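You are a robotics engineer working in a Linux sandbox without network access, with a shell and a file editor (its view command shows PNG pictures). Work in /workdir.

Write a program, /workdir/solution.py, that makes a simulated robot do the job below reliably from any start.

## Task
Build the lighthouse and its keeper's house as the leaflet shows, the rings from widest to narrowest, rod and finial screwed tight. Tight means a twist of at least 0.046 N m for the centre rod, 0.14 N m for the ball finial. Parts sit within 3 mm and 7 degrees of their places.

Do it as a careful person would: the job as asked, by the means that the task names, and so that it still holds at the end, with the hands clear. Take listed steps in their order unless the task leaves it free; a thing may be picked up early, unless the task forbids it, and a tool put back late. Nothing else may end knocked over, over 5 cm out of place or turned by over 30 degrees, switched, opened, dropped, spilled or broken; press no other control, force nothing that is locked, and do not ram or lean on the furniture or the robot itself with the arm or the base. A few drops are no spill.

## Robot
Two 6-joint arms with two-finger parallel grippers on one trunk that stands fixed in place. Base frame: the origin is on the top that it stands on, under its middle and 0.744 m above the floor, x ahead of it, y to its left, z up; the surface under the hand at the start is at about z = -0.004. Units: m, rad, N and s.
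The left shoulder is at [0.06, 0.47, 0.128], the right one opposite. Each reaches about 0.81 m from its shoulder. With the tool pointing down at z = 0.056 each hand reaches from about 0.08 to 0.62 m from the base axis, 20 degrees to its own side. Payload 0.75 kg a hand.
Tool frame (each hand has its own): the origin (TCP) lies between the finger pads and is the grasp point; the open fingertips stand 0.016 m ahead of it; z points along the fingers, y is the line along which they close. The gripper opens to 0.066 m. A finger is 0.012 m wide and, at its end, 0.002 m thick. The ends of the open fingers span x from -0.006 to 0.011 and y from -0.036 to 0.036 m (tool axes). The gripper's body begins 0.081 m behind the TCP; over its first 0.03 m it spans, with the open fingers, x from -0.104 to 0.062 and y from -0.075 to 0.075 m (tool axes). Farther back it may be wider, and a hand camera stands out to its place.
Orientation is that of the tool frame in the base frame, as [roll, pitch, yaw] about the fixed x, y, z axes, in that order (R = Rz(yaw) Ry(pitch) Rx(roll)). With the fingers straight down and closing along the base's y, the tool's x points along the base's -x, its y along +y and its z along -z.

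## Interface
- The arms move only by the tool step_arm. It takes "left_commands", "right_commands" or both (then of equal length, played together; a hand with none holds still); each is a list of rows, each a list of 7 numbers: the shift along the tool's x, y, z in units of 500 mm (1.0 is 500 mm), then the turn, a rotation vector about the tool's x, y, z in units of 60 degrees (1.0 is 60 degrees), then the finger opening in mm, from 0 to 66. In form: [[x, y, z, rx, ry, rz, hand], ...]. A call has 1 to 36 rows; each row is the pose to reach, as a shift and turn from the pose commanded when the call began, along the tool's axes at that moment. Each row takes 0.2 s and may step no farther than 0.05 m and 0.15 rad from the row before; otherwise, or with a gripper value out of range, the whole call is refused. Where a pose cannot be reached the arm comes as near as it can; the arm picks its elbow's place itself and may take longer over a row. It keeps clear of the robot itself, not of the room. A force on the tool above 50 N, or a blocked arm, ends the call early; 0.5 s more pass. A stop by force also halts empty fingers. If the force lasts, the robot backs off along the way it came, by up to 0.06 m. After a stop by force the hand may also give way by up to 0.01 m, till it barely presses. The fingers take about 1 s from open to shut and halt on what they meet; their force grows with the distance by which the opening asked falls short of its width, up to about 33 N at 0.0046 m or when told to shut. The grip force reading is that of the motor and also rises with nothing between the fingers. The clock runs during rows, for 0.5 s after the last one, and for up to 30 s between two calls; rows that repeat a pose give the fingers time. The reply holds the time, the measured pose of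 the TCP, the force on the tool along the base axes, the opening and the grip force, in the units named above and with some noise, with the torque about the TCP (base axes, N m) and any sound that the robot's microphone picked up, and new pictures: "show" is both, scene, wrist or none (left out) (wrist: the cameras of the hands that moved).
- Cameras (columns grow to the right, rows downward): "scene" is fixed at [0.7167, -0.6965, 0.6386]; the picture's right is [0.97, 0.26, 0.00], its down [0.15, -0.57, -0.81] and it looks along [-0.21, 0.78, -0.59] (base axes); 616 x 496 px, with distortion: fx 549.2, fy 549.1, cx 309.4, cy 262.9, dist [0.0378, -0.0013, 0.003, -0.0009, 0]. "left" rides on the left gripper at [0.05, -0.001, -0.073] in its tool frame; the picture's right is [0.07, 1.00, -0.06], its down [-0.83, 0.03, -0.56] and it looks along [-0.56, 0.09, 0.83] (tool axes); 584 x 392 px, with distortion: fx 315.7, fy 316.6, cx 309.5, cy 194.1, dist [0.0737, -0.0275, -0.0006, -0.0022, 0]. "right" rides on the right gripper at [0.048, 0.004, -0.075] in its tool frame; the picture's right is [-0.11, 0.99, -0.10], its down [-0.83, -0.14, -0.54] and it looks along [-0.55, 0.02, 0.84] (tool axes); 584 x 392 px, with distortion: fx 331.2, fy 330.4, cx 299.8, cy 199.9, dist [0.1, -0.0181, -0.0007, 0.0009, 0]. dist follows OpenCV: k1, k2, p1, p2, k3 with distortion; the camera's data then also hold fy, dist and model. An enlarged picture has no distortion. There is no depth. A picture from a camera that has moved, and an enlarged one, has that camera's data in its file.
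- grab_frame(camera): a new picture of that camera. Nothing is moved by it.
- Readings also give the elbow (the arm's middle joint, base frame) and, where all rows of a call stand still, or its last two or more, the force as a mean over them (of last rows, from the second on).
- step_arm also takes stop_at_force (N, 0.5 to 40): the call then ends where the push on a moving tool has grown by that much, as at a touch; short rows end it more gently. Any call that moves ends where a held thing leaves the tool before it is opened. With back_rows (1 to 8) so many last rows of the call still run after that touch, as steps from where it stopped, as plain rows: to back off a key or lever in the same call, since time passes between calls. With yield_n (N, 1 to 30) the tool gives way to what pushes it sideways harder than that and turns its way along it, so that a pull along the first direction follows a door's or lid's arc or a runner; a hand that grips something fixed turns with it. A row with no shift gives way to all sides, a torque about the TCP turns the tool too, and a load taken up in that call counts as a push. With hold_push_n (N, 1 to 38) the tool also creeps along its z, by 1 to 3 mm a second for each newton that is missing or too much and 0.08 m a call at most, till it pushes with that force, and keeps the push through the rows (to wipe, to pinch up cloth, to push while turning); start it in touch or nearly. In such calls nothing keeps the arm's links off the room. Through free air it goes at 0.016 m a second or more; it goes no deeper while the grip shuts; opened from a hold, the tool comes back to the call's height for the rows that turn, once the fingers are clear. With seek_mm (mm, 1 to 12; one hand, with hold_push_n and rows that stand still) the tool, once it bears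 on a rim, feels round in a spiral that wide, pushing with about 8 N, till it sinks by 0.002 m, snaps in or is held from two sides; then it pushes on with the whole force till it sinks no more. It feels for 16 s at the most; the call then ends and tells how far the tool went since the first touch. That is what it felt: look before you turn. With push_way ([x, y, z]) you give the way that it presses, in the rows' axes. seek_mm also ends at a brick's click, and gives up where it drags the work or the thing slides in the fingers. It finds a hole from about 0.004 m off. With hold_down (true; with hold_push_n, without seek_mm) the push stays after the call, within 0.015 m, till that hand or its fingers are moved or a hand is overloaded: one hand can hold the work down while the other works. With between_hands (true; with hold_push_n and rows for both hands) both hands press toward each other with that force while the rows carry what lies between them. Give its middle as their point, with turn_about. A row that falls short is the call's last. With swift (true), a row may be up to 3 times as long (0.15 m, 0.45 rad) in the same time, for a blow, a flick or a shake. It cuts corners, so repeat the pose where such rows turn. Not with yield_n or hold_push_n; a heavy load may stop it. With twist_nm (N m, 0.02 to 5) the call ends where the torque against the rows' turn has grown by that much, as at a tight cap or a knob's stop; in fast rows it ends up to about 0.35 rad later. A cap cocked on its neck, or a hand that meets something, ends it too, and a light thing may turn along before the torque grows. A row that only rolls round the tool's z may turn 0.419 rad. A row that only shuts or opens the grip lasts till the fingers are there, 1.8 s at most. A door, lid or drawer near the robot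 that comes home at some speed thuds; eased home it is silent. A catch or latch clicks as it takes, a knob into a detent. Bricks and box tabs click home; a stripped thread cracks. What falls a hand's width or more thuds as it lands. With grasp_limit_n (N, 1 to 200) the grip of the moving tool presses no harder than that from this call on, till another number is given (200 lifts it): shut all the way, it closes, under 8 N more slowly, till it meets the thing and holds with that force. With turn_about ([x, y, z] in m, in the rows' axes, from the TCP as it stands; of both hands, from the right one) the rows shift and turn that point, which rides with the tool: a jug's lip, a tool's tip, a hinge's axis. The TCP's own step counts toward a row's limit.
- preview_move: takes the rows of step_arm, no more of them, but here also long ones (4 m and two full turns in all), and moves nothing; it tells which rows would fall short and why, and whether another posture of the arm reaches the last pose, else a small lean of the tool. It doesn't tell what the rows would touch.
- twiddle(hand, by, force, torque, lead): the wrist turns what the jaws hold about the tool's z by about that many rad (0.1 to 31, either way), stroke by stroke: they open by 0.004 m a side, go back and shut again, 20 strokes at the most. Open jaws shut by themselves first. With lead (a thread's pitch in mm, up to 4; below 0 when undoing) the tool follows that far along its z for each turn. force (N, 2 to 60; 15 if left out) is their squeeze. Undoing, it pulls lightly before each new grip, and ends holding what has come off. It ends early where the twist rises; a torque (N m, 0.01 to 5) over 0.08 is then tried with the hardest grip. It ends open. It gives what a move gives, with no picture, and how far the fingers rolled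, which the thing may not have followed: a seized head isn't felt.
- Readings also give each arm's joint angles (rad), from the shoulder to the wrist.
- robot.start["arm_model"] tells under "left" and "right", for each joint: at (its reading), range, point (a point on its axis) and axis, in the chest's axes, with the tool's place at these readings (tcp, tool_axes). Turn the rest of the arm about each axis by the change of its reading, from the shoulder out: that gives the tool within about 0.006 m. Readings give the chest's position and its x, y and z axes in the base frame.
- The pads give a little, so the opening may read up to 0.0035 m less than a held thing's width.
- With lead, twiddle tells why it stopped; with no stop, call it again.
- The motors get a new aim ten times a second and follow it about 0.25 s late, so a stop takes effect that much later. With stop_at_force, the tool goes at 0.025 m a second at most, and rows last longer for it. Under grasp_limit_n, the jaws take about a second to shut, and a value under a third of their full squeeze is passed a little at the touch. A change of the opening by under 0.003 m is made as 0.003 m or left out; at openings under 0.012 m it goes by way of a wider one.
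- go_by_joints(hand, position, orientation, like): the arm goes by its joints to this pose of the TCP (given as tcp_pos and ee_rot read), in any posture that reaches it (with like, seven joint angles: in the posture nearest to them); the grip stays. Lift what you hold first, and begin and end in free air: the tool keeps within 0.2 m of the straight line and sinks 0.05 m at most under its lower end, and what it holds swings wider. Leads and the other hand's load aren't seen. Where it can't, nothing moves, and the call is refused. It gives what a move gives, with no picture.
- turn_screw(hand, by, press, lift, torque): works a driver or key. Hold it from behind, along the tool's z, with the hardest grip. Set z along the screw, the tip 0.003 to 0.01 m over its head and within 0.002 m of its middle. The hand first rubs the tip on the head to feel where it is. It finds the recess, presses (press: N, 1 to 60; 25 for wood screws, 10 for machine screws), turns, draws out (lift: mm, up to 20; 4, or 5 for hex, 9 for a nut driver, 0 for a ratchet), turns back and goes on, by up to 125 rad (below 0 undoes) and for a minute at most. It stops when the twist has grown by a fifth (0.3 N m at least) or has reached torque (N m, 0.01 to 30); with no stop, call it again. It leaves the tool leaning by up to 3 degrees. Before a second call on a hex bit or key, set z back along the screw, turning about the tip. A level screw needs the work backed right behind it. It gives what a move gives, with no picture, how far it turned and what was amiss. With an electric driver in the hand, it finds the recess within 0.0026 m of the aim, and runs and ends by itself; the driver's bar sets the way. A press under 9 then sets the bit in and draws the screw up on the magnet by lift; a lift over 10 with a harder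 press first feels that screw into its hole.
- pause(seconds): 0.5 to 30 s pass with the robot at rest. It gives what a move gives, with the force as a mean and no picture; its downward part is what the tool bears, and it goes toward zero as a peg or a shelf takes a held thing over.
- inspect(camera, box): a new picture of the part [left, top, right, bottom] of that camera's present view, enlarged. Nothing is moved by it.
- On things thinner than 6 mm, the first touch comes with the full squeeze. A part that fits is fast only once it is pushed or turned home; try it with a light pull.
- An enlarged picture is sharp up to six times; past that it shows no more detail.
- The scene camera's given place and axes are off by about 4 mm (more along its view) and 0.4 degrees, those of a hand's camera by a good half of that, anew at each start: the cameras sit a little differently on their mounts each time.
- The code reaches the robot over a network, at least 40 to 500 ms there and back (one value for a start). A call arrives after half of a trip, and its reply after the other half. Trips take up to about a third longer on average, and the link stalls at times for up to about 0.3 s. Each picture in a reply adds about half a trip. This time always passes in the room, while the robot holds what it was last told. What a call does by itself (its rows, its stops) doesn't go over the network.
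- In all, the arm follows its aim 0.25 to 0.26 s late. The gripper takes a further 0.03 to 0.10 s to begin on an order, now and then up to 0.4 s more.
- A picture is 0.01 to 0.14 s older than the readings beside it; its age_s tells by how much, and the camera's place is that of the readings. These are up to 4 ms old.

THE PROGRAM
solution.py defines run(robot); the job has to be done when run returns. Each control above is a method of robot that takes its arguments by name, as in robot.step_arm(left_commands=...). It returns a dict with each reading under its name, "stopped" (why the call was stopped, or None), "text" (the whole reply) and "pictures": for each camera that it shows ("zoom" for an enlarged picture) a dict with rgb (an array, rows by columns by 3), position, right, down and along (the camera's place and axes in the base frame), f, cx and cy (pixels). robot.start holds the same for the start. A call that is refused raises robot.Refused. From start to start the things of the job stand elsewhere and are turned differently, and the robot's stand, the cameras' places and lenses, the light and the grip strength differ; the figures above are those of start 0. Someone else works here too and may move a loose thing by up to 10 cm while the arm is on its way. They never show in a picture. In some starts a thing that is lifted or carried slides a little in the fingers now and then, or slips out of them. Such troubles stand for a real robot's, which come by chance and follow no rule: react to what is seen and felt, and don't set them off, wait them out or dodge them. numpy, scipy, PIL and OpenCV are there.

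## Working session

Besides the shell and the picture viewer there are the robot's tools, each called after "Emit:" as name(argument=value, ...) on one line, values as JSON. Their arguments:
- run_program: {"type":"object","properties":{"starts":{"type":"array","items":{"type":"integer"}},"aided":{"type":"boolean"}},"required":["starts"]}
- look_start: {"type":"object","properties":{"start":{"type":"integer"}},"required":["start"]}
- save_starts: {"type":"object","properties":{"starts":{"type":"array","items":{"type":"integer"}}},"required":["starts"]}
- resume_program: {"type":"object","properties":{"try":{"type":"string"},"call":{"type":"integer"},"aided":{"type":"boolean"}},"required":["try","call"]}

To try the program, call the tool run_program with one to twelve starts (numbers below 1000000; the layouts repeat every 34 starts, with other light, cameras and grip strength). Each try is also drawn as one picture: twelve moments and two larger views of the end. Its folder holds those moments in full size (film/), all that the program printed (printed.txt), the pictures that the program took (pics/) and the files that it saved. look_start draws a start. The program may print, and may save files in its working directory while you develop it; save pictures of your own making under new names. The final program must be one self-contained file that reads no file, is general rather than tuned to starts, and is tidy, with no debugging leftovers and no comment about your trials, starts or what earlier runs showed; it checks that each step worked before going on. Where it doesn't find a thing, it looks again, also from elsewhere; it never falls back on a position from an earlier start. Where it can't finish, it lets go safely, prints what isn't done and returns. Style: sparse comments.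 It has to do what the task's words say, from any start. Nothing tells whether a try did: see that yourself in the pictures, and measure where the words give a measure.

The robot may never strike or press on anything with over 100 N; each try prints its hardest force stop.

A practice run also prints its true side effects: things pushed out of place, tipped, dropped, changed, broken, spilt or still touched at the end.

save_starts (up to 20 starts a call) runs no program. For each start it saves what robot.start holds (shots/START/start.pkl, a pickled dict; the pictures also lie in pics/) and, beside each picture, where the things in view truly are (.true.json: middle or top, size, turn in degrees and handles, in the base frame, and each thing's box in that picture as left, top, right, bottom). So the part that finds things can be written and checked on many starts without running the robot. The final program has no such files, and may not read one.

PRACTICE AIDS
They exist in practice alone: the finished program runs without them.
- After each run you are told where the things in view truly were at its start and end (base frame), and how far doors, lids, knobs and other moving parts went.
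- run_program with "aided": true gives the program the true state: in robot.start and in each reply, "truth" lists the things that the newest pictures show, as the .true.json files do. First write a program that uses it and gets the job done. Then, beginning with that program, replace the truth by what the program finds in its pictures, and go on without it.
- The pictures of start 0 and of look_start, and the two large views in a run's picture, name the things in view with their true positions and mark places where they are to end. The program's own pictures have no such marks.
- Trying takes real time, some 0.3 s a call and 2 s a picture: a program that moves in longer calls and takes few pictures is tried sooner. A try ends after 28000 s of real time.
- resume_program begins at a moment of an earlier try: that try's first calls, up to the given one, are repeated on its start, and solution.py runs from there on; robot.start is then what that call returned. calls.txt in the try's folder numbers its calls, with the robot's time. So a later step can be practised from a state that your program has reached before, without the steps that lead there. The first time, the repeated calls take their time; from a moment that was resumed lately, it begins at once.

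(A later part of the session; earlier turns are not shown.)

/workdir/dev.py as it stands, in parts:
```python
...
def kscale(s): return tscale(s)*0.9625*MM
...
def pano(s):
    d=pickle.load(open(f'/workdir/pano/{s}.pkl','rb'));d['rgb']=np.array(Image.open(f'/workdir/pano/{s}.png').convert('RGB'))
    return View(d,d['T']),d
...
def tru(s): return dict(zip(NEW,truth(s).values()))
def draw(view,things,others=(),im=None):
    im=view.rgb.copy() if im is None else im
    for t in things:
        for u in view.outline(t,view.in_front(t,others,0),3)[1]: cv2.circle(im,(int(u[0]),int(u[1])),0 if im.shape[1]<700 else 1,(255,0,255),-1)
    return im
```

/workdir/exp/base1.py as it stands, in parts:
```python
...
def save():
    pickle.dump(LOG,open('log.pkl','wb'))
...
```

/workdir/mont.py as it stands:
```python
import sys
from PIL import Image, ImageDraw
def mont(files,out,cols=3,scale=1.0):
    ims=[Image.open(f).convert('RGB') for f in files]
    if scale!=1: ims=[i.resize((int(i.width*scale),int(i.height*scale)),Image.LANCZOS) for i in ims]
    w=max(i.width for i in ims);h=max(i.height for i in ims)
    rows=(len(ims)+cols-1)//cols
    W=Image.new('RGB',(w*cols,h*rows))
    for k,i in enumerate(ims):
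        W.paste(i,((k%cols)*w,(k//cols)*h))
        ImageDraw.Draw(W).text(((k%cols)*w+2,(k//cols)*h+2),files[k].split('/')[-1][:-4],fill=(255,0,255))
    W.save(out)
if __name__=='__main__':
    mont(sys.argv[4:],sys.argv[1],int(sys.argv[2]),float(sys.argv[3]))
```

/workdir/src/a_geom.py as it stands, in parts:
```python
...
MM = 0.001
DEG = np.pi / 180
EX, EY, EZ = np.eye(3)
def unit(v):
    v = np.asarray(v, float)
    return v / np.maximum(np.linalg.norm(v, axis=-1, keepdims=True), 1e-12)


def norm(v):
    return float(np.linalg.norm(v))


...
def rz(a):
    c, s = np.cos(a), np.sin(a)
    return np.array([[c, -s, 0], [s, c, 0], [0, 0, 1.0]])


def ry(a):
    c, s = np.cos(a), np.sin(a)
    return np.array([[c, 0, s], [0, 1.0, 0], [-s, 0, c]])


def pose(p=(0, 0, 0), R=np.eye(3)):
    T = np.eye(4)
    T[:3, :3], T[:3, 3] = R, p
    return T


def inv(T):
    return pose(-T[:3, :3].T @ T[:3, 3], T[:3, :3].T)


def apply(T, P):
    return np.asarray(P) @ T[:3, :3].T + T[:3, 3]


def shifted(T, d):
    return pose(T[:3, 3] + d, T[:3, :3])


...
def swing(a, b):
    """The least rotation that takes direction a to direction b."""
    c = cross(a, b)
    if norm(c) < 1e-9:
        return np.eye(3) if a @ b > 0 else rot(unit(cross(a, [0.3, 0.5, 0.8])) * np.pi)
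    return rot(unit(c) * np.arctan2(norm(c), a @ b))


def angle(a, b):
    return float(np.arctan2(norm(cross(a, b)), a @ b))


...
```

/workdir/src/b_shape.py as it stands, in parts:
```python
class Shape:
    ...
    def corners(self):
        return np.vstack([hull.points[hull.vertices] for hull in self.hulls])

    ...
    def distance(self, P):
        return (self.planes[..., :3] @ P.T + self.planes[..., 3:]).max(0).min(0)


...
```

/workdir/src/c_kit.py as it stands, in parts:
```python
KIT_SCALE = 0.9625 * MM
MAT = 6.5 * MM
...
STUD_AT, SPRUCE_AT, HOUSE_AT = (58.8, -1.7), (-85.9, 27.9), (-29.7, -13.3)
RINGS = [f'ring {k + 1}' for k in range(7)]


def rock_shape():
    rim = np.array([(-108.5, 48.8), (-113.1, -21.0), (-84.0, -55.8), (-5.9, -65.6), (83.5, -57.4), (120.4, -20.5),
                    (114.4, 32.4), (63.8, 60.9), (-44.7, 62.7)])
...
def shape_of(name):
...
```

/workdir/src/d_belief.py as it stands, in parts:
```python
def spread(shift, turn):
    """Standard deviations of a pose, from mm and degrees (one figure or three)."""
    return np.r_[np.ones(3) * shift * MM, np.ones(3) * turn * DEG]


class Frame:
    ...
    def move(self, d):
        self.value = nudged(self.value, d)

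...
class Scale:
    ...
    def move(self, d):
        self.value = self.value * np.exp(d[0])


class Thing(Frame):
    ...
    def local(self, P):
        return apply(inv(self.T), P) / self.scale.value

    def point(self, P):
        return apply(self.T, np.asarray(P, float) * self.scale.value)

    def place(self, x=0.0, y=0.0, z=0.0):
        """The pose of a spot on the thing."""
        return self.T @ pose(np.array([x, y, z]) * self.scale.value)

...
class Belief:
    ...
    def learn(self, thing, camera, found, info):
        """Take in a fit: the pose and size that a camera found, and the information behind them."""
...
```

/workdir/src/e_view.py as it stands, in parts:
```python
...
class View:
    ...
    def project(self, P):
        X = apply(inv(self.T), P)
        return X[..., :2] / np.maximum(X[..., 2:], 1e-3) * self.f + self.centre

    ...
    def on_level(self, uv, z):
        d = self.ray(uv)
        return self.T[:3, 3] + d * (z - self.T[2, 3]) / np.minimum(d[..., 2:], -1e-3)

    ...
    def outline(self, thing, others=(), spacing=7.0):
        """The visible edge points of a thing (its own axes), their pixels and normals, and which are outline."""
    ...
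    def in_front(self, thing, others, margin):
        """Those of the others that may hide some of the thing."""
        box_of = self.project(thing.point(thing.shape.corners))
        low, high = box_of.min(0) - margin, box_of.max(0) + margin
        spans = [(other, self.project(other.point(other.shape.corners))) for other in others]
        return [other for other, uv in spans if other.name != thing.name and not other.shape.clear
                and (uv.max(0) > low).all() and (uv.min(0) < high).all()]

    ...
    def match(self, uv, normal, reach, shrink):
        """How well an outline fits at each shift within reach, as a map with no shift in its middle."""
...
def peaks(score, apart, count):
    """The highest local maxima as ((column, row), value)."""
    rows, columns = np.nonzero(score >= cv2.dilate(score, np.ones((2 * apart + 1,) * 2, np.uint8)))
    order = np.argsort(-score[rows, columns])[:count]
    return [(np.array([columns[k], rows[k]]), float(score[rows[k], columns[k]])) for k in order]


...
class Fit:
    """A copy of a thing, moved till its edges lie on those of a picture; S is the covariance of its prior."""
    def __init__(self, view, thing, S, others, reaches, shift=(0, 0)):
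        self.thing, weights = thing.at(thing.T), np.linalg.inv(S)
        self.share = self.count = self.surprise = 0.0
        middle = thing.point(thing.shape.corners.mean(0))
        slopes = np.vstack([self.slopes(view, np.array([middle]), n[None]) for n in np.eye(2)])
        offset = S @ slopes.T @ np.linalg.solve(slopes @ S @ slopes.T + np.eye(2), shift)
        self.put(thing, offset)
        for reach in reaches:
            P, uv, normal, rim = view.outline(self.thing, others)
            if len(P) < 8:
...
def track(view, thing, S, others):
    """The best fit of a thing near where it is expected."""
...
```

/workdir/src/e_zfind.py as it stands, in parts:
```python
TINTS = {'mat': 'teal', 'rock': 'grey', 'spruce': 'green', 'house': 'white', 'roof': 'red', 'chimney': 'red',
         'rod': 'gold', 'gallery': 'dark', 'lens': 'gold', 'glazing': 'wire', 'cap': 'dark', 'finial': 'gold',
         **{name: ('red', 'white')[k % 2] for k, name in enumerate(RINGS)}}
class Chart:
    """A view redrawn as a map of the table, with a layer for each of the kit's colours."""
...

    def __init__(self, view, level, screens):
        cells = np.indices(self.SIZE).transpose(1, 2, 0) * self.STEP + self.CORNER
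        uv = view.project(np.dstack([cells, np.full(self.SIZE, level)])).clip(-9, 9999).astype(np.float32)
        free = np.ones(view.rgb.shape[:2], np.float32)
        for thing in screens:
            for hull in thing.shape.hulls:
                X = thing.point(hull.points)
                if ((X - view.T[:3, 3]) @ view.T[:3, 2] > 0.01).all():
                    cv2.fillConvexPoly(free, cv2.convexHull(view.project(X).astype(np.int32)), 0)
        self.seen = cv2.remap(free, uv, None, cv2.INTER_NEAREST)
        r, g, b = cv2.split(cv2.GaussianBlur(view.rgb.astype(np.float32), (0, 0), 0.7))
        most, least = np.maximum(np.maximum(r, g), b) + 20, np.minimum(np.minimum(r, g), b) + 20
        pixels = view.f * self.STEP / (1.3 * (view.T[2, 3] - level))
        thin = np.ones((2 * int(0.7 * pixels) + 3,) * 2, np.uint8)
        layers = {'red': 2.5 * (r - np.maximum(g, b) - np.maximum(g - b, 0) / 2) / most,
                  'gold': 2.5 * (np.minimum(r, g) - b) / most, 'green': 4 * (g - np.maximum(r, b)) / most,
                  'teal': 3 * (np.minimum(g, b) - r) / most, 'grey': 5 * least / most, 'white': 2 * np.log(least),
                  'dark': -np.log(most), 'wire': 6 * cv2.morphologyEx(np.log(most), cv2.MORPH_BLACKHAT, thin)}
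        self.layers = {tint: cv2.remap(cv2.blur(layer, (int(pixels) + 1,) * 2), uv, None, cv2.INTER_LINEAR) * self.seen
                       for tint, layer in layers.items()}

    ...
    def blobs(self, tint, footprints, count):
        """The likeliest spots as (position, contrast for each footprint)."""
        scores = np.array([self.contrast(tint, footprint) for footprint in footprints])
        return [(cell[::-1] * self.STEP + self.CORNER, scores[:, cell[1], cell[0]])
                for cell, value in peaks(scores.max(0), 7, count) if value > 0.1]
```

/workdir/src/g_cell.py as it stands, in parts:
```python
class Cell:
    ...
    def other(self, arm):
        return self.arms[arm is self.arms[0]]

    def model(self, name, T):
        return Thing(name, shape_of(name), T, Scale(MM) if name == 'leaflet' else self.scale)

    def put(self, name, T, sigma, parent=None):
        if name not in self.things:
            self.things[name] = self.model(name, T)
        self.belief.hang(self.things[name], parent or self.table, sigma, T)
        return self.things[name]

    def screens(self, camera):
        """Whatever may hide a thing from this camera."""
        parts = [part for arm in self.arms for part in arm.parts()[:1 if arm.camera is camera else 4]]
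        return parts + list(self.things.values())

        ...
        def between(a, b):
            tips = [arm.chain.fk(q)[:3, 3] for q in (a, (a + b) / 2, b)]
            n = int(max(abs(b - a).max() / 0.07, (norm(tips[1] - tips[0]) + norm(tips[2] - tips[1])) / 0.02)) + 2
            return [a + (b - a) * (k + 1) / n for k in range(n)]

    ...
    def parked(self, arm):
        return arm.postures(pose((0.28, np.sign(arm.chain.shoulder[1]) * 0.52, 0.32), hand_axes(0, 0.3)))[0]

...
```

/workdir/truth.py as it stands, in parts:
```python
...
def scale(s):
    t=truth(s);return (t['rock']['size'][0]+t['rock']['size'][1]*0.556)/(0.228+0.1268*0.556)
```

View /workdir/v/a.png

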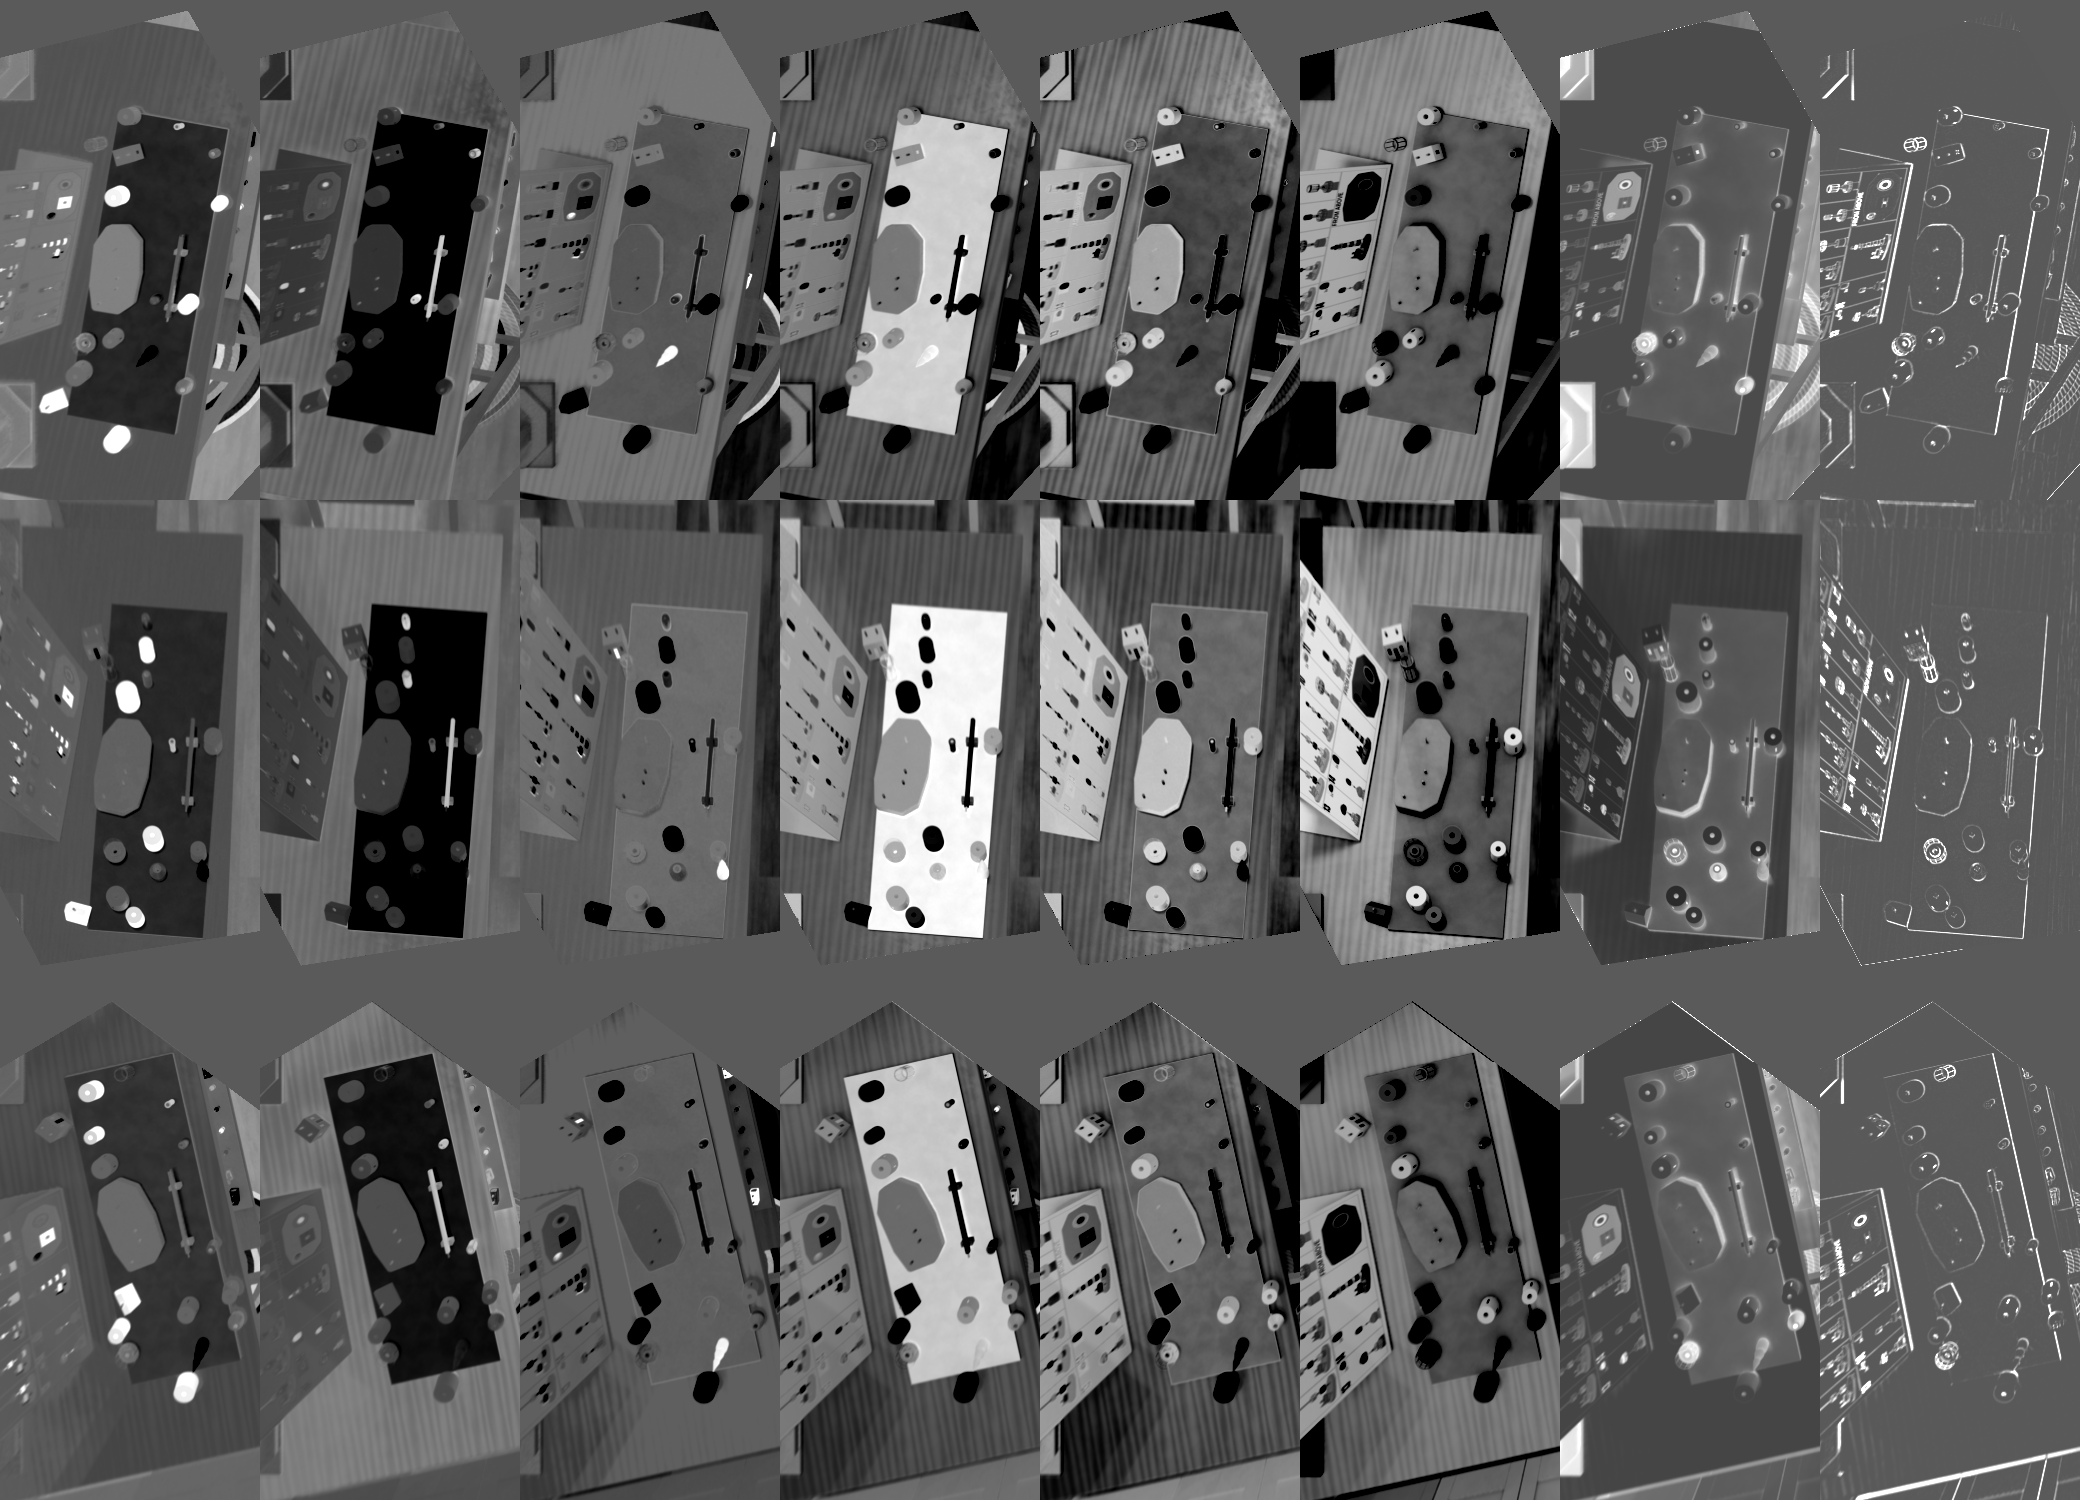

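```bash
cd /workdir; python3 - <<'E'
p='src/e_zfind.py';s=open(p).read()
s=s.replace("""{'red': 2.5 * (r - np.maximum(g, b) - np.maximum(g - b, 0) / 2) / most,
                  'gold': 2.5 * (np.minimum(r, g) - b) / most, 'green': 4 * (g - np.maximum(r, b)) / most,
                  'teal': 3 * (np.minimum(g, b) - r) / most, 'grey': 5 * least / most, 'white': 2 * np.log(least),
                  'dark': -np.log(most), 'wire': 6 * cv2.morphologyEx(np.log(most), cv2.MORPH_BLACKHAT, thin)}""",
"""{'red': (3 * (r - np.maximum(g, b) - np.maximum(g - b, 0) / 2) / most).clip(0.3, 1.3),
                  'gold': (3 * (np.minimum(r, g) - b) / most).clip(0.6, 2),
                  'green': (4 * (g - np.maximum(r, b)) / most).clip(0, 1),
                  'teal': (3 * (np.minimum(g, b) - r) / most).clip(-0.3, 0.7),
                  'grey': 4 * least / most, 'white': 2 * np.log(least), 'dark': -np.log(most),
                  'wire': (6 * cv2.morphologyEx(np.log(most), cv2.MORPH_BLACKHAT, thin)).clip(0, 4)}""")
s+='''

def ways_to_lie(name, upset):
    """Poses in which a part may rest over the origin: as laid out, or upset."""
    shape = shape_of(name)
    if name == 'mat':
        turns = [rz(a) for a in np.arange(-30, 31, 2) * DEG]
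    elif name == 'rod':
        turns = [rz(a) @ ry(90 * DEG) for a in np.arange(0, 360, 3) * DEG]
    elif name == 'rock':
        turns = [rz(a) for a in np.arange(0, 360, 6) * DEG]
    else:
        downs = [-EZ] if not upset else SIDES.get(name, [EX, EZ])
        turns = [rz(a) @ swing(unit(down), -EZ) for down in downs
                 for a in np.arange(0, 1 if name not in SQUARE and abs(down[2]) == 1 else 360, 15) * DEG]
    middle = (shape.corners.min(0) + shape.corners.max(0)) / 2
    lift = 9.5 if name == 'rod' and not upset else 0
    return [pose(KIT_SCALE * np.r_[-(R @ middle)[:2], lift - (shape.corners @ R[2]).min()], R) for R in turns]
'''
open(p,'w').write(s)
p='src/c_kit.py';s=open(p).read()
s=s.replace("""for k in range(7)]

""","""for k in range(7)]
SQUARE = ('house', 'roof')
SIDES = {'house': [EX, -EX, EY, -EY, EZ], 'roof': [EX, -EX, (0, 16, 17)], 'spruce': [(1, 0, 0.28)]}

""",1)
open(p,'w').write(s)
E
cat > src/i_find.py <<'E'


class Finder(Cell):
    """Finds things anywhere on the table."""

    def survey(self, view, names):
        self.find(self.scene, view, ['mat'])
        self.find_leaflet(self.scene, view)
        self.find(self.scene, view, ['rock'])
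        return self.find(self.scene, view, names)

    def find_leaflet(self, camera, view):
        mat, fits = self.things['mat'], []
        for turn in np.arange(-15, 16, 5) * DEG:
            guess = self.model('leaflet', mat.place(x=-235) @ pose(R=rz(turn)))
            fits.append(track(view, guess, np.diag(np.r_[spread((35, 35, 1), (1, 1, 4)), 0.02] ** 2), []))
        self.put('leaflet', max(fits, key=lambda fit: fit.merit).thing.T, spread(3, 1))
        return fits

    def rest_on_table(self, name, T, spot):
        """A resting pose moved over a spot, and how unsure it is."""
        if name == 'mat':
            return shifted(T, np.r_[spot, self.table.T[2, 3]]), spread((8, 8, 0.1), (0.05, 0.05, 1.5))
        radius = np.ptp(shape_of(name).corners @ T[:2, :3].T, axis=0).max() / 2 * KIT_SCALE
        outside = self.off_mat(np.r_[spot, 0][None])[0]
        on_edge = -6 * MM < outside < radius + 6 * MM and name != 'rock'
        z = self.table.T[2, 3] + MAT * (0.6 if on_edge else outside < 0)
        tilt = 9 if on_edge else 0.1 if name == 'rock' else 2
        return shifted(T, np.r_[spot, z]), spread((6, 6, 2.5 if on_edge else 0.3 if name == 'rock' else 1), (tilt, tilt, 6))

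    def sightings(self, camera, view, chart, screens, name, upset):
        """Fits of one part to the blobs of its colour."""
        ways, shape = ways_to_lie(name, upset), shape_of(name)
        large = np.ptp(shape.corners, axis=0).max() > 100
        footprints = [apply(T, shape.corners * KIT_SCALE)[:, :2] for T in (ways if large else ways[:1])]
        eye, fits = view.T[:3, 3], []
        for spot, contrasts in chart.blobs(TINTS[name], footprints, 2 if large else 8):
            guesses = []
            for k in np.argsort(-contrasts)[:8] if large else range(len(ways)):
                T, sigma = self.rest_on_table(name, ways[k], spot)
                guess = self.model(name, T)
                _, uv, normal, _ = view.outline(guess, spacing=5.0)
                if len(uv) >= 8:
                    pixels = view.f / norm(T[:3, 3] - eye)
                    shrink = max(2, round(pixels * 1.2 * MM))
                    score = view.match(uv, normal, 20 * MM * pixels, shrink)
                    cell, value = peaks(score, 3, 1)[0]
                    at = view.on_level(view.project(T[:3, 3]) + (cell - len(score) // 2) * shrink, T[2, 3])
                    guesses.append((value, k, spot + (at - T[:3, 3])[:2]))
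            for _, k, at in sorted(guesses, key=lambda guess: -guess[0])[:4]:
                T, sigma = self.rest_on_table(name, ways[k], at)
                guess = self.model(name, T)
                guess.value, guess.parent = inv(self.table.T) @ T, self.table
                S = self.belief.between(guess, camera) + np.diag(np.r_[sigma, 0.008] ** 2)
                fit = Fit(view, guess, S, view.in_front(guess, screens, 10), (16, 9, 5, 4) if large else (9, 5, 4))
                fit.contrast, fit.sigma = contrasts.max(), sigma
                fits.append(fit)
        return fits

    def find(self, camera, view, names):
        """Look for parts all over a view; gives the names of those still missing."""
        names = list(names)
        for upset in (False, True):
            view.T = camera.T
            screens = [thing for thing in self.screens(camera) if thing.name not in names + ['mat']]
            chart = Chart(view, self.table.T[2, 3] + (MAT if names == ['mat'] else 0.018), screens)
            fits = [fit for name in names for fit in self.sightings(camera, view, chart, screens, name, upset)]
            self.last = fits
            for fit in sorted(fits, key=lambda fit: -fit.merit - 0.3 * min(fit.contrast, 0.6)):
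                thing = fit.thing
                middle = thing.point(thing.shape.corners.mean(0))[None]
                taken = any(other.distance(middle)[0] < 2 * MM for other in self.things.values()
                            if other.name not in names + ['mat'] and not other.name.startswith('rest'))
                if thing.name in names and fit.merit > 0.55 and not taken:
                    names.remove(thing.name)
                    self.adopt(camera, view, fit)
            if not names:
                break
        return names

    def adopt(self, camera, view, fit):
        found = fit.thing
        found.value = camera.T @ inv(view.T) @ found.T
        thing = self.put(found.name, camera.T @ inv(view.T) @ fit.prior, fit.sigma)
        self.belief.learn(thing, camera, found, fit.info)
E
python3 - <<'E'
p='/workdir/src/e_view.py';s=open(p).read()
s=s.replace("self.thing, weights = thing.at(thing.T), np.linalg.inv(S)","self.thing, self.prior, weights = thing.at(thing.T), thing.T, np.linalg.inv(S)")
open(p,'w').write(s)
p='/workdir/src/g_cell.py';s=open(p).read()
s=s.replace('''    def screens(''','''    def off_mat(self, P):
        """How far outside the mat's outline each point lies."""
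        mat = self.things['mat']
        return (abs(mat.local(P)[:, :2]) - mat.shape.corners[:, :2].max(0)).max(1) * mat.scale.value

    def screens(''')
open(p,'w').write(s)
E
cat > t7.py <<'E'
from dev import *
import types
ALL=RINGS+['house','roof','chimney','spruce','rod','gallery','lens','glazing','cap','finial']
class F(Finder):
    def adopt(s,camera,view,fit):
        n=fit.thing.name
        riv=[f for f in s.last if f is not fit and (f.thing.name==n)!=(norm(f.thing.point(f.thing.shape.corners.mean(0))-fit.thing.point(fit.thing.shape.corners.mean(0)))<0.02)]
        r=max(riv,key=lambda f:f.merit+0.3*min(f.contrast,.6),default=None)
        s.log[n]=f'{fit.merit:.2f} su{fit.surprise:4.1f} c{fit.contrast:.2f} n{fit.count:3d}'+(f' | {r.thing.name} {r.merit:.2f} c{r.contrast:.2f}' if r else '')
        super().adopt(camera,view,fit)
for s in map(int,sys.argv[1:]):
    v,d=pano(s);c=F(types.SimpleNamespace(start=d['start']));c.log={}
    for a in c.arms: a.q=c.parked(a);a.move(0)
    t0=time.time();miss=c.survey(v,ALL);print(s,'missing',miss,'t %.1f'%(time.time()-t0),'scale %.3f'%(c.scale.value/kscale(s)))
    tr=tru(s)
    for n,l in c.log.items():
        t=c.things[n];e=''
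        if n in tr: e=(t.point((t.shape.corners.min(0)+t.shape.corners.max(0))/2)-tr[n]['centre'])/MM
        print('  %-8s'%n,l,np.round(e) if n in tr else '','tilt %.0f'%(angle(t.T[:3,2],EZ)/DEG))
    v.T=c.scene.T
    Image.fromarray(draw(v,c.things.values())).save('v/a.png')
E
python3 t7.py 69
```

```text
69 missing [] t 13.2 scale 0.999
  mat      0.86 su 2.5 c0.66 n294 | mat 0.47 c0.40  tilt 0
  lens     1.00 su 0.1 c0.72 n 33 | finial 0.77 c0.72 [16. 13.  3.] tilt 0
  finial   1.00 su 0.3 c1.14 n 23 | finial 0.77 c0.72  tilt 0
  ring 3   1.00 su 0.5 c0.91 n 66 | ring 3 0.55 c0.87 [18. 14.  2.] tilt 1
  ring 5   1.00 su 0.6 c0.89 n 61 | ring 5 0.68 c0.84 [17. 16.  2.] tilt 1
  ring 7   0.99 su 1.7 c0.95 n 57 | ring 5 0.68 c0.84 [16. 14.  3.] tilt 10
  rod      0.98 su 0.3 c0.99 n111 | rod 0.89 c0.99  tilt 90
  ring 1   0.98 su 1.1 c0.83 n 62 | roof 0.52 c0.84 [22. 23.  5.] tilt 1
  spruce   0.97 su 0.0 c0.83 n 55 | cap 0.39 c0.58 [19. 18.  3.] tilt 0
  glazing  0.95 su 0.5 c1.04 n 85 | glazing 0.54 c0.68 [18. 12.  3.] tilt 1
  cap      0.88 su 2.7 c1.18 n 61 | cap 0.56 c1.09 [17. 18.  2.] tilt 14
  roof     0.81 su 2.2 c0.83 n 92 | roof 0.52 c0.84 [24. 22.  4.] tilt 5
  gallery  0.81 su 0.5 c1.16 n136 | cap 0.56 c1.09 [22. 19.  1.] tilt 1
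  house    0.57 su 1.8 c1.43 n128 | house 0.52 c1.25 [ 213. -601.   -2.] tilt 2
  chimney  0.77 su 1.0 c0.54 n 30 | chimney 0.70 c0.52 [ 233. -631.   -5.] tilt 91
  ring 2   0.70 su 4.2 c1.16 n 45 | ring 4 0.69 c1.14 [383. -43.  13.] tilt 90
  ring 6   0.69 su 0.4 c1.23 n 44 | ring 6 0.62 c1.21 [ 286. -107.    6.] tilt 90
  ring 4   0.63 su 0.2 c1.15 n 51 | ring 4 0.69 c1.14 [ 238. -740.    8.] tilt 90
```

```bash
cd /workdir; python3 - <<'E'
p='src/e_zfind.py';s=open(p).read()
s=s.replace("def __init__(self, view, level, screens):","def __init__(self, view, level, screens, wanted):")
s=s.replace("""        uv = view.project(np.dstack([cells, np.full(self.SIZE, level)])).clip(-9, 9999).astype(np.float32)
""","""        cells = np.dstack([cells, np.full(self.SIZE, level)])
        uv = view.project(cells).clip(-9, 9999).astype(np.float32)
""")
s=s.replace("self.seen = cv2.remap(free, uv, None, cv2.INTER_NEAREST)","self.seen = cv2.remap(free, uv, None, cv2.INTER_NEAREST) * wanted(cells.reshape(-1, 3)).reshape(self.SIZE)")
s=s.replace("""        pixels = view.f""","""        usual = (cv2.remap(most, uv, None, cv2.INTER_NEAREST) * self.seen).sum() / (self.seen.sum() + 1) + 1
        pixels = view.f""")
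s=s.replace("""'white': 2 * np.log(least), 'dark': -np.log(most),""","""'white': (1.5 * least / usual + 1.5 * least / most).clip(1.9, 3.3),
                  'dark': np.log(usual / most).clip(0, 1.3),""")
open(p,'w').write(s)
p='src/i_find.py';s=open(p).read()
s=s.replace("2 if large else 8","2 if large else 14")
s=s.replace("""                    guesses.append((value, k, spot + (at - T[:3, 3])[:2]))
""","""                    guesses += [(value, k, spot + (at - T[:3, 3])[:2])] * (value > 0.2 or large)
""").replace("* (value > 0.2 or large)","* bool(value > 0.2 or large)")
s=s.replace("for _, k, at in sorted","for value, k, at in sorted").replace("fit.contrast, fit.sigma = contrasts.max(), sigma","fit.contrast, fit.sigma, fit.value = contrasts.max(), sigma, value")
s=s.replace("""            chart = Chart(view, self.table.T[2, 3] + (MAT if names == ['mat'] else 0.018), screens)
""","""            if names == ['mat']:
                chart = Chart(view, self.table.T[2, 3] + MAT, screens, lambda P: P[:, 0] > 0)
            else:
                chart = Chart(view, self.table.T[2, 3] + 0.018, screens, lambda P: self.off_mat(P) < 0.16)
""")
open(p,'w').write(s)
E
sed -i "s/n{fit.count:3d}'/n{fit.count:3d} v{fit.value:.2f}'/; s/c{r.contrast:.2f}'/c{r.contrast:.2f} v{r.value:.2f}'/" t7.py; python3 t7.py 69 72
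```

```text
69 missing [] t 10.4 scale 1.002
  mat      0.86 su 2.5 c0.66 n294 v0.57 | mat 0.47 c0.40 v0.19  tilt 0
  rock     0.92 su 1.0 c0.73 n180 v0.66 | rock 0.35 c0.73 v0.44 [20. 16.  1.] tilt 0
  lens     1.00 su 0.1 c0.72 n 33 v0.89 | finial 0.76 c0.72 v0.81 [17. 13.  2.] tilt 0
  house    1.00 su 0.2 c0.78 n 93 v0.73 | house 0.37 c0.69 v0.25 [19. 14.  1.] tilt 0
  finial   1.00 su 0.3 c1.14 n 23 v0.89 | finial 0.76 c0.72 v0.81  tilt 0
  ring 5   0.99 su 0.7 c0.89 n 60 v0.81 | ring 3 0.55 c0.87 v0.46 [18. 16.  1.] tilt 1
  ring 3   0.99 su 0.7 c0.91 n 66 v0.89 | ring 3 0.55 c0.87 v0.46 [19. 14.  2.] tilt 1
  ring 7   0.98 su 2.1 c0.95 n 57 v0.80 | glazing 0.69 c0.38 v0.41 [17. 13.  2.] tilt 10
  ring 2   0.98 su 0.6 c0.72 n 60 v0.70 | ring 2 0.55 c0.55 v0.43 [21. 18.  1.] tilt 0
  rod      0.98 su 0.3 c0.98 n111 v0.78 | rod 0.89 c0.98 v0.72  tilt 90
  ring 6   0.97 su 0.2 c0.84 n 51 v0.77 | ring 4 0.56 c0.73 v0.56 [20. 17.  1.] tilt 1
  ring 1   0.97 su 1.3 c0.83 n 62 v0.84 | roof 0.50 c0.84 v0.39 [22. 21.  3.] tilt 1
  spruce   0.97 su 0.0 c0.83 n 56 v0.65 | spruce 0.50 c0.25 v0.20 [19. 17.  1.] tilt 0
  glazing  0.95 su 0.6 c1.02 n 85 v0.59 | glazing 0.69 c0.38 v0.41 [19. 13.  2.] tilt 1
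  ring 4   0.94 su 0.4 c0.62 n 65 v0.74 | ring 4 0.56 c0.73 v0.56 [18. 13.  1.] tilt 1
  chimney  0.92 su 0.0 c0.56 n 39 v0.72 | chimney 0.51 c0.66 v0.30 [18. 13.  1.] tilt 0
  cap      0.88 su 2.9 c1.01 n 62 v0.66 | cap 0.54 c0.97 v0.59 [17. 16. -0.] tilt 14
  gallery  0.83 su 0.6 c1.04 n136 v0.61 | cap 0.54 c0.97 v0.59 [21. 18. -3.] tilt 1
  roof     0.81 su 2.1 c0.84 n 92 v0.39 | roof 0.50 c0.84 v0.39 [24. 22.  3.] tilt 5
72 missing [] t 10.6 scale 0.998
  mat      0.67 su 1.6 c0.64 n320 v0.33 | mat 0.63 c0.64 v0.53  tilt 0
  rock     0.91 su 4.6 c0.78 n208 v0.58 | rock 0.32 c0.78 v0.40 [5. 3. 1.] tilt 0
  lens     1.00 su 0.2 c0.99 n 31 v0.85 | finial 0.81 c0.99 v0.79 [5. 2. 2.] tilt 1
  ring 1   1.00 su 0.2 c0.77 n 73 v0.91 | ring 1 0.51 c0.92 v0.56 [5. 3. 1.] tilt 0
  ring 3   0.99 su 0.9 c0.92 n 79 v0.92 | ring 1 0.51 c0.92 v0.56 [4. 3. 1.] tilt 0
  rod      0.99 su 0.4 c0.86 n128 v0.71 | rod 0.94 c0.86 v0.67  tilt 91
  ring 5   0.98 su 1.9 c0.95 n 77 v0.92 | ring 5 0.72 c0.77 v0.62 [4. 3. 1.] tilt 1
  ring 7   0.98 su 0.1 c0.77 n 50 v0.87 | ring 5 0.72 c0.77 v0.62 [5. 3. 1.] tilt 0
  ring 2   0.97 su 0.7 c1.06 n 87 v0.86 | ring 2 0.69 c0.84 v0.52 [4. 3. 2.] tilt 1
  ring 4   0.97 su 0.4 c0.92 n 66 v0.80 | ring 2 0.69 c0.84 v0.52 [4. 3. 1.] tilt 1
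  cap      0.96 su 0.3 c0.97 n 82 v0.88 | cap 0.53 c0.33 v0.35 [4. 3. 2.] tilt 0
  finial   0.95 su 0.2 c1.02 n 21 v0.85 | finial 0.81 c0.99 v0.79  tilt 0
  ring 6   0.95 su 0.3 c0.98 n 69 v0.80 | ring 2 0.42 c0.60 v0.37 [3. 3. 2.] tilt 1
  roof     0.94 su 0.7 c0.88 n132 v0.69 | roof 0.46 c0.78 v0.34 [6. 2. 4.] tilt 6
  house    0.94 su 1.9 c0.81 n129 v0.35 | house 0.41 c0.61 v0.39 [6. 3. 1.] tilt 7
  glazing  0.91 su 0.1 c0.81 n 82 v0.52 | finial 0.85 c0.12 v0.42 [6. 0. 4.] tilt 0
  chimney  0.93 su 0.1 c0.52 n 39 v0.71 | chimney 0.37 c0.58 v0.26 [4. 0. 4.] tilt 0
  gallery  0.85 su 1.5 c0.64 n185 v0.60 | glazing 0.47 c0.76 v0.41 [5. 1. 0.] tilt 1
  spruce   0.85 su 0.2 c0.89 n 74 v0.52 | spruce 0.59 c0.28 v0.22 [3. 1. 4.] tilt 1
```

```bash
cd /workdir; python3 - <<'E'
p='t7.py';s=open(p).read()
s=s.replace("        super().adopt","        s.bad[n]=fit.merit<0.8 or (r and r.merit+0.3*min(r.contrast,.6)>fit.merit+0.3*min(fit.contrast,.6)-0.12)\n        super().adopt")
s=s.replace("c.log={}","c.log={};c.bad={}")
s=s.replace("        print('  %-8s'","        if n=='rock': e0=e\n        if c.bad[n] or n=='rock' or (n in tr and norm(e-e0)>9): print('  %-8s'")
s=s.replace("save('v/a.png')","save(f'v/p{s}.png')")
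open(p,'w').write(s)
E
python3 t7.py 76 77 72 > /tmp/a.txt & python3 t7.py 80 90 69; wait; cat /tmp/a.txt; python3 mont.py v/a.png 2 0.58 v/p72.png v/p76.png v/p80.png v/p90.png
```

```text
80 missing [] t 13.2 scale 1.006
  rod      1.00 su 0.2 c0.77 n123 v0.77 | rod 0.89 c0.77 v0.72  tilt 89
76 missing [] t 13.3 scale 1.012
  lens     1.00 su 0.1 c0.94 n 36 v0.90 | finial 0.91 c0.94 v0.82 [ 4.  7. -3.] tilt 0Traceback (most recent call last):
  File "/workdir/t7.py", line 21, in <module>
    if c.bad[n] or n=='rock' or (n in tr and norm(e-e0)>9): print('  %-8s'%n,l,np.round(e) if n in tr else '','tilt %.0f'%(angle(t.T[:3,2],EZ)/DEG))
                                                    ^^
NameError: name 'e0' is not defined. Did you mean: 't0'?
Traceback (most recent call last):
  File "/workdir/t7.py", line 21, in <module>
    if c.bad[n] or n=='rock' or (n in tr and norm(e-e0)>9): print('  %-8s'%n,l,np.round(e) if n in tr else '','tilt %.0f'%(angle(t.T[:3,2],EZ)/DEG))
                                                    ^^
NameError: name 'e0' is not defined. Did you mean: 't0'?
Traceback (most recent call last):
  File "/workdir/mont.py", line 14, in <module>
    mont(sys.argv[4:],sys.argv[1],int(sys.argv[2]),float(sys.argv[3]))
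    ~~~~^^^^^^^^^^^^^^^^^^^^^^^^^^^^^^^^^^^^^^^^^^^^^^^^^^^^^^^^^^^^^^
  File "/workdir/mont.py", line 4, in mont
    ims=[Image.open(f).convert('RGB') for f in files]
         ~~~~~~~~~~^^^
FileNotFoundError: [Errno 2] No such file or directory: 'v/p72.png'
```

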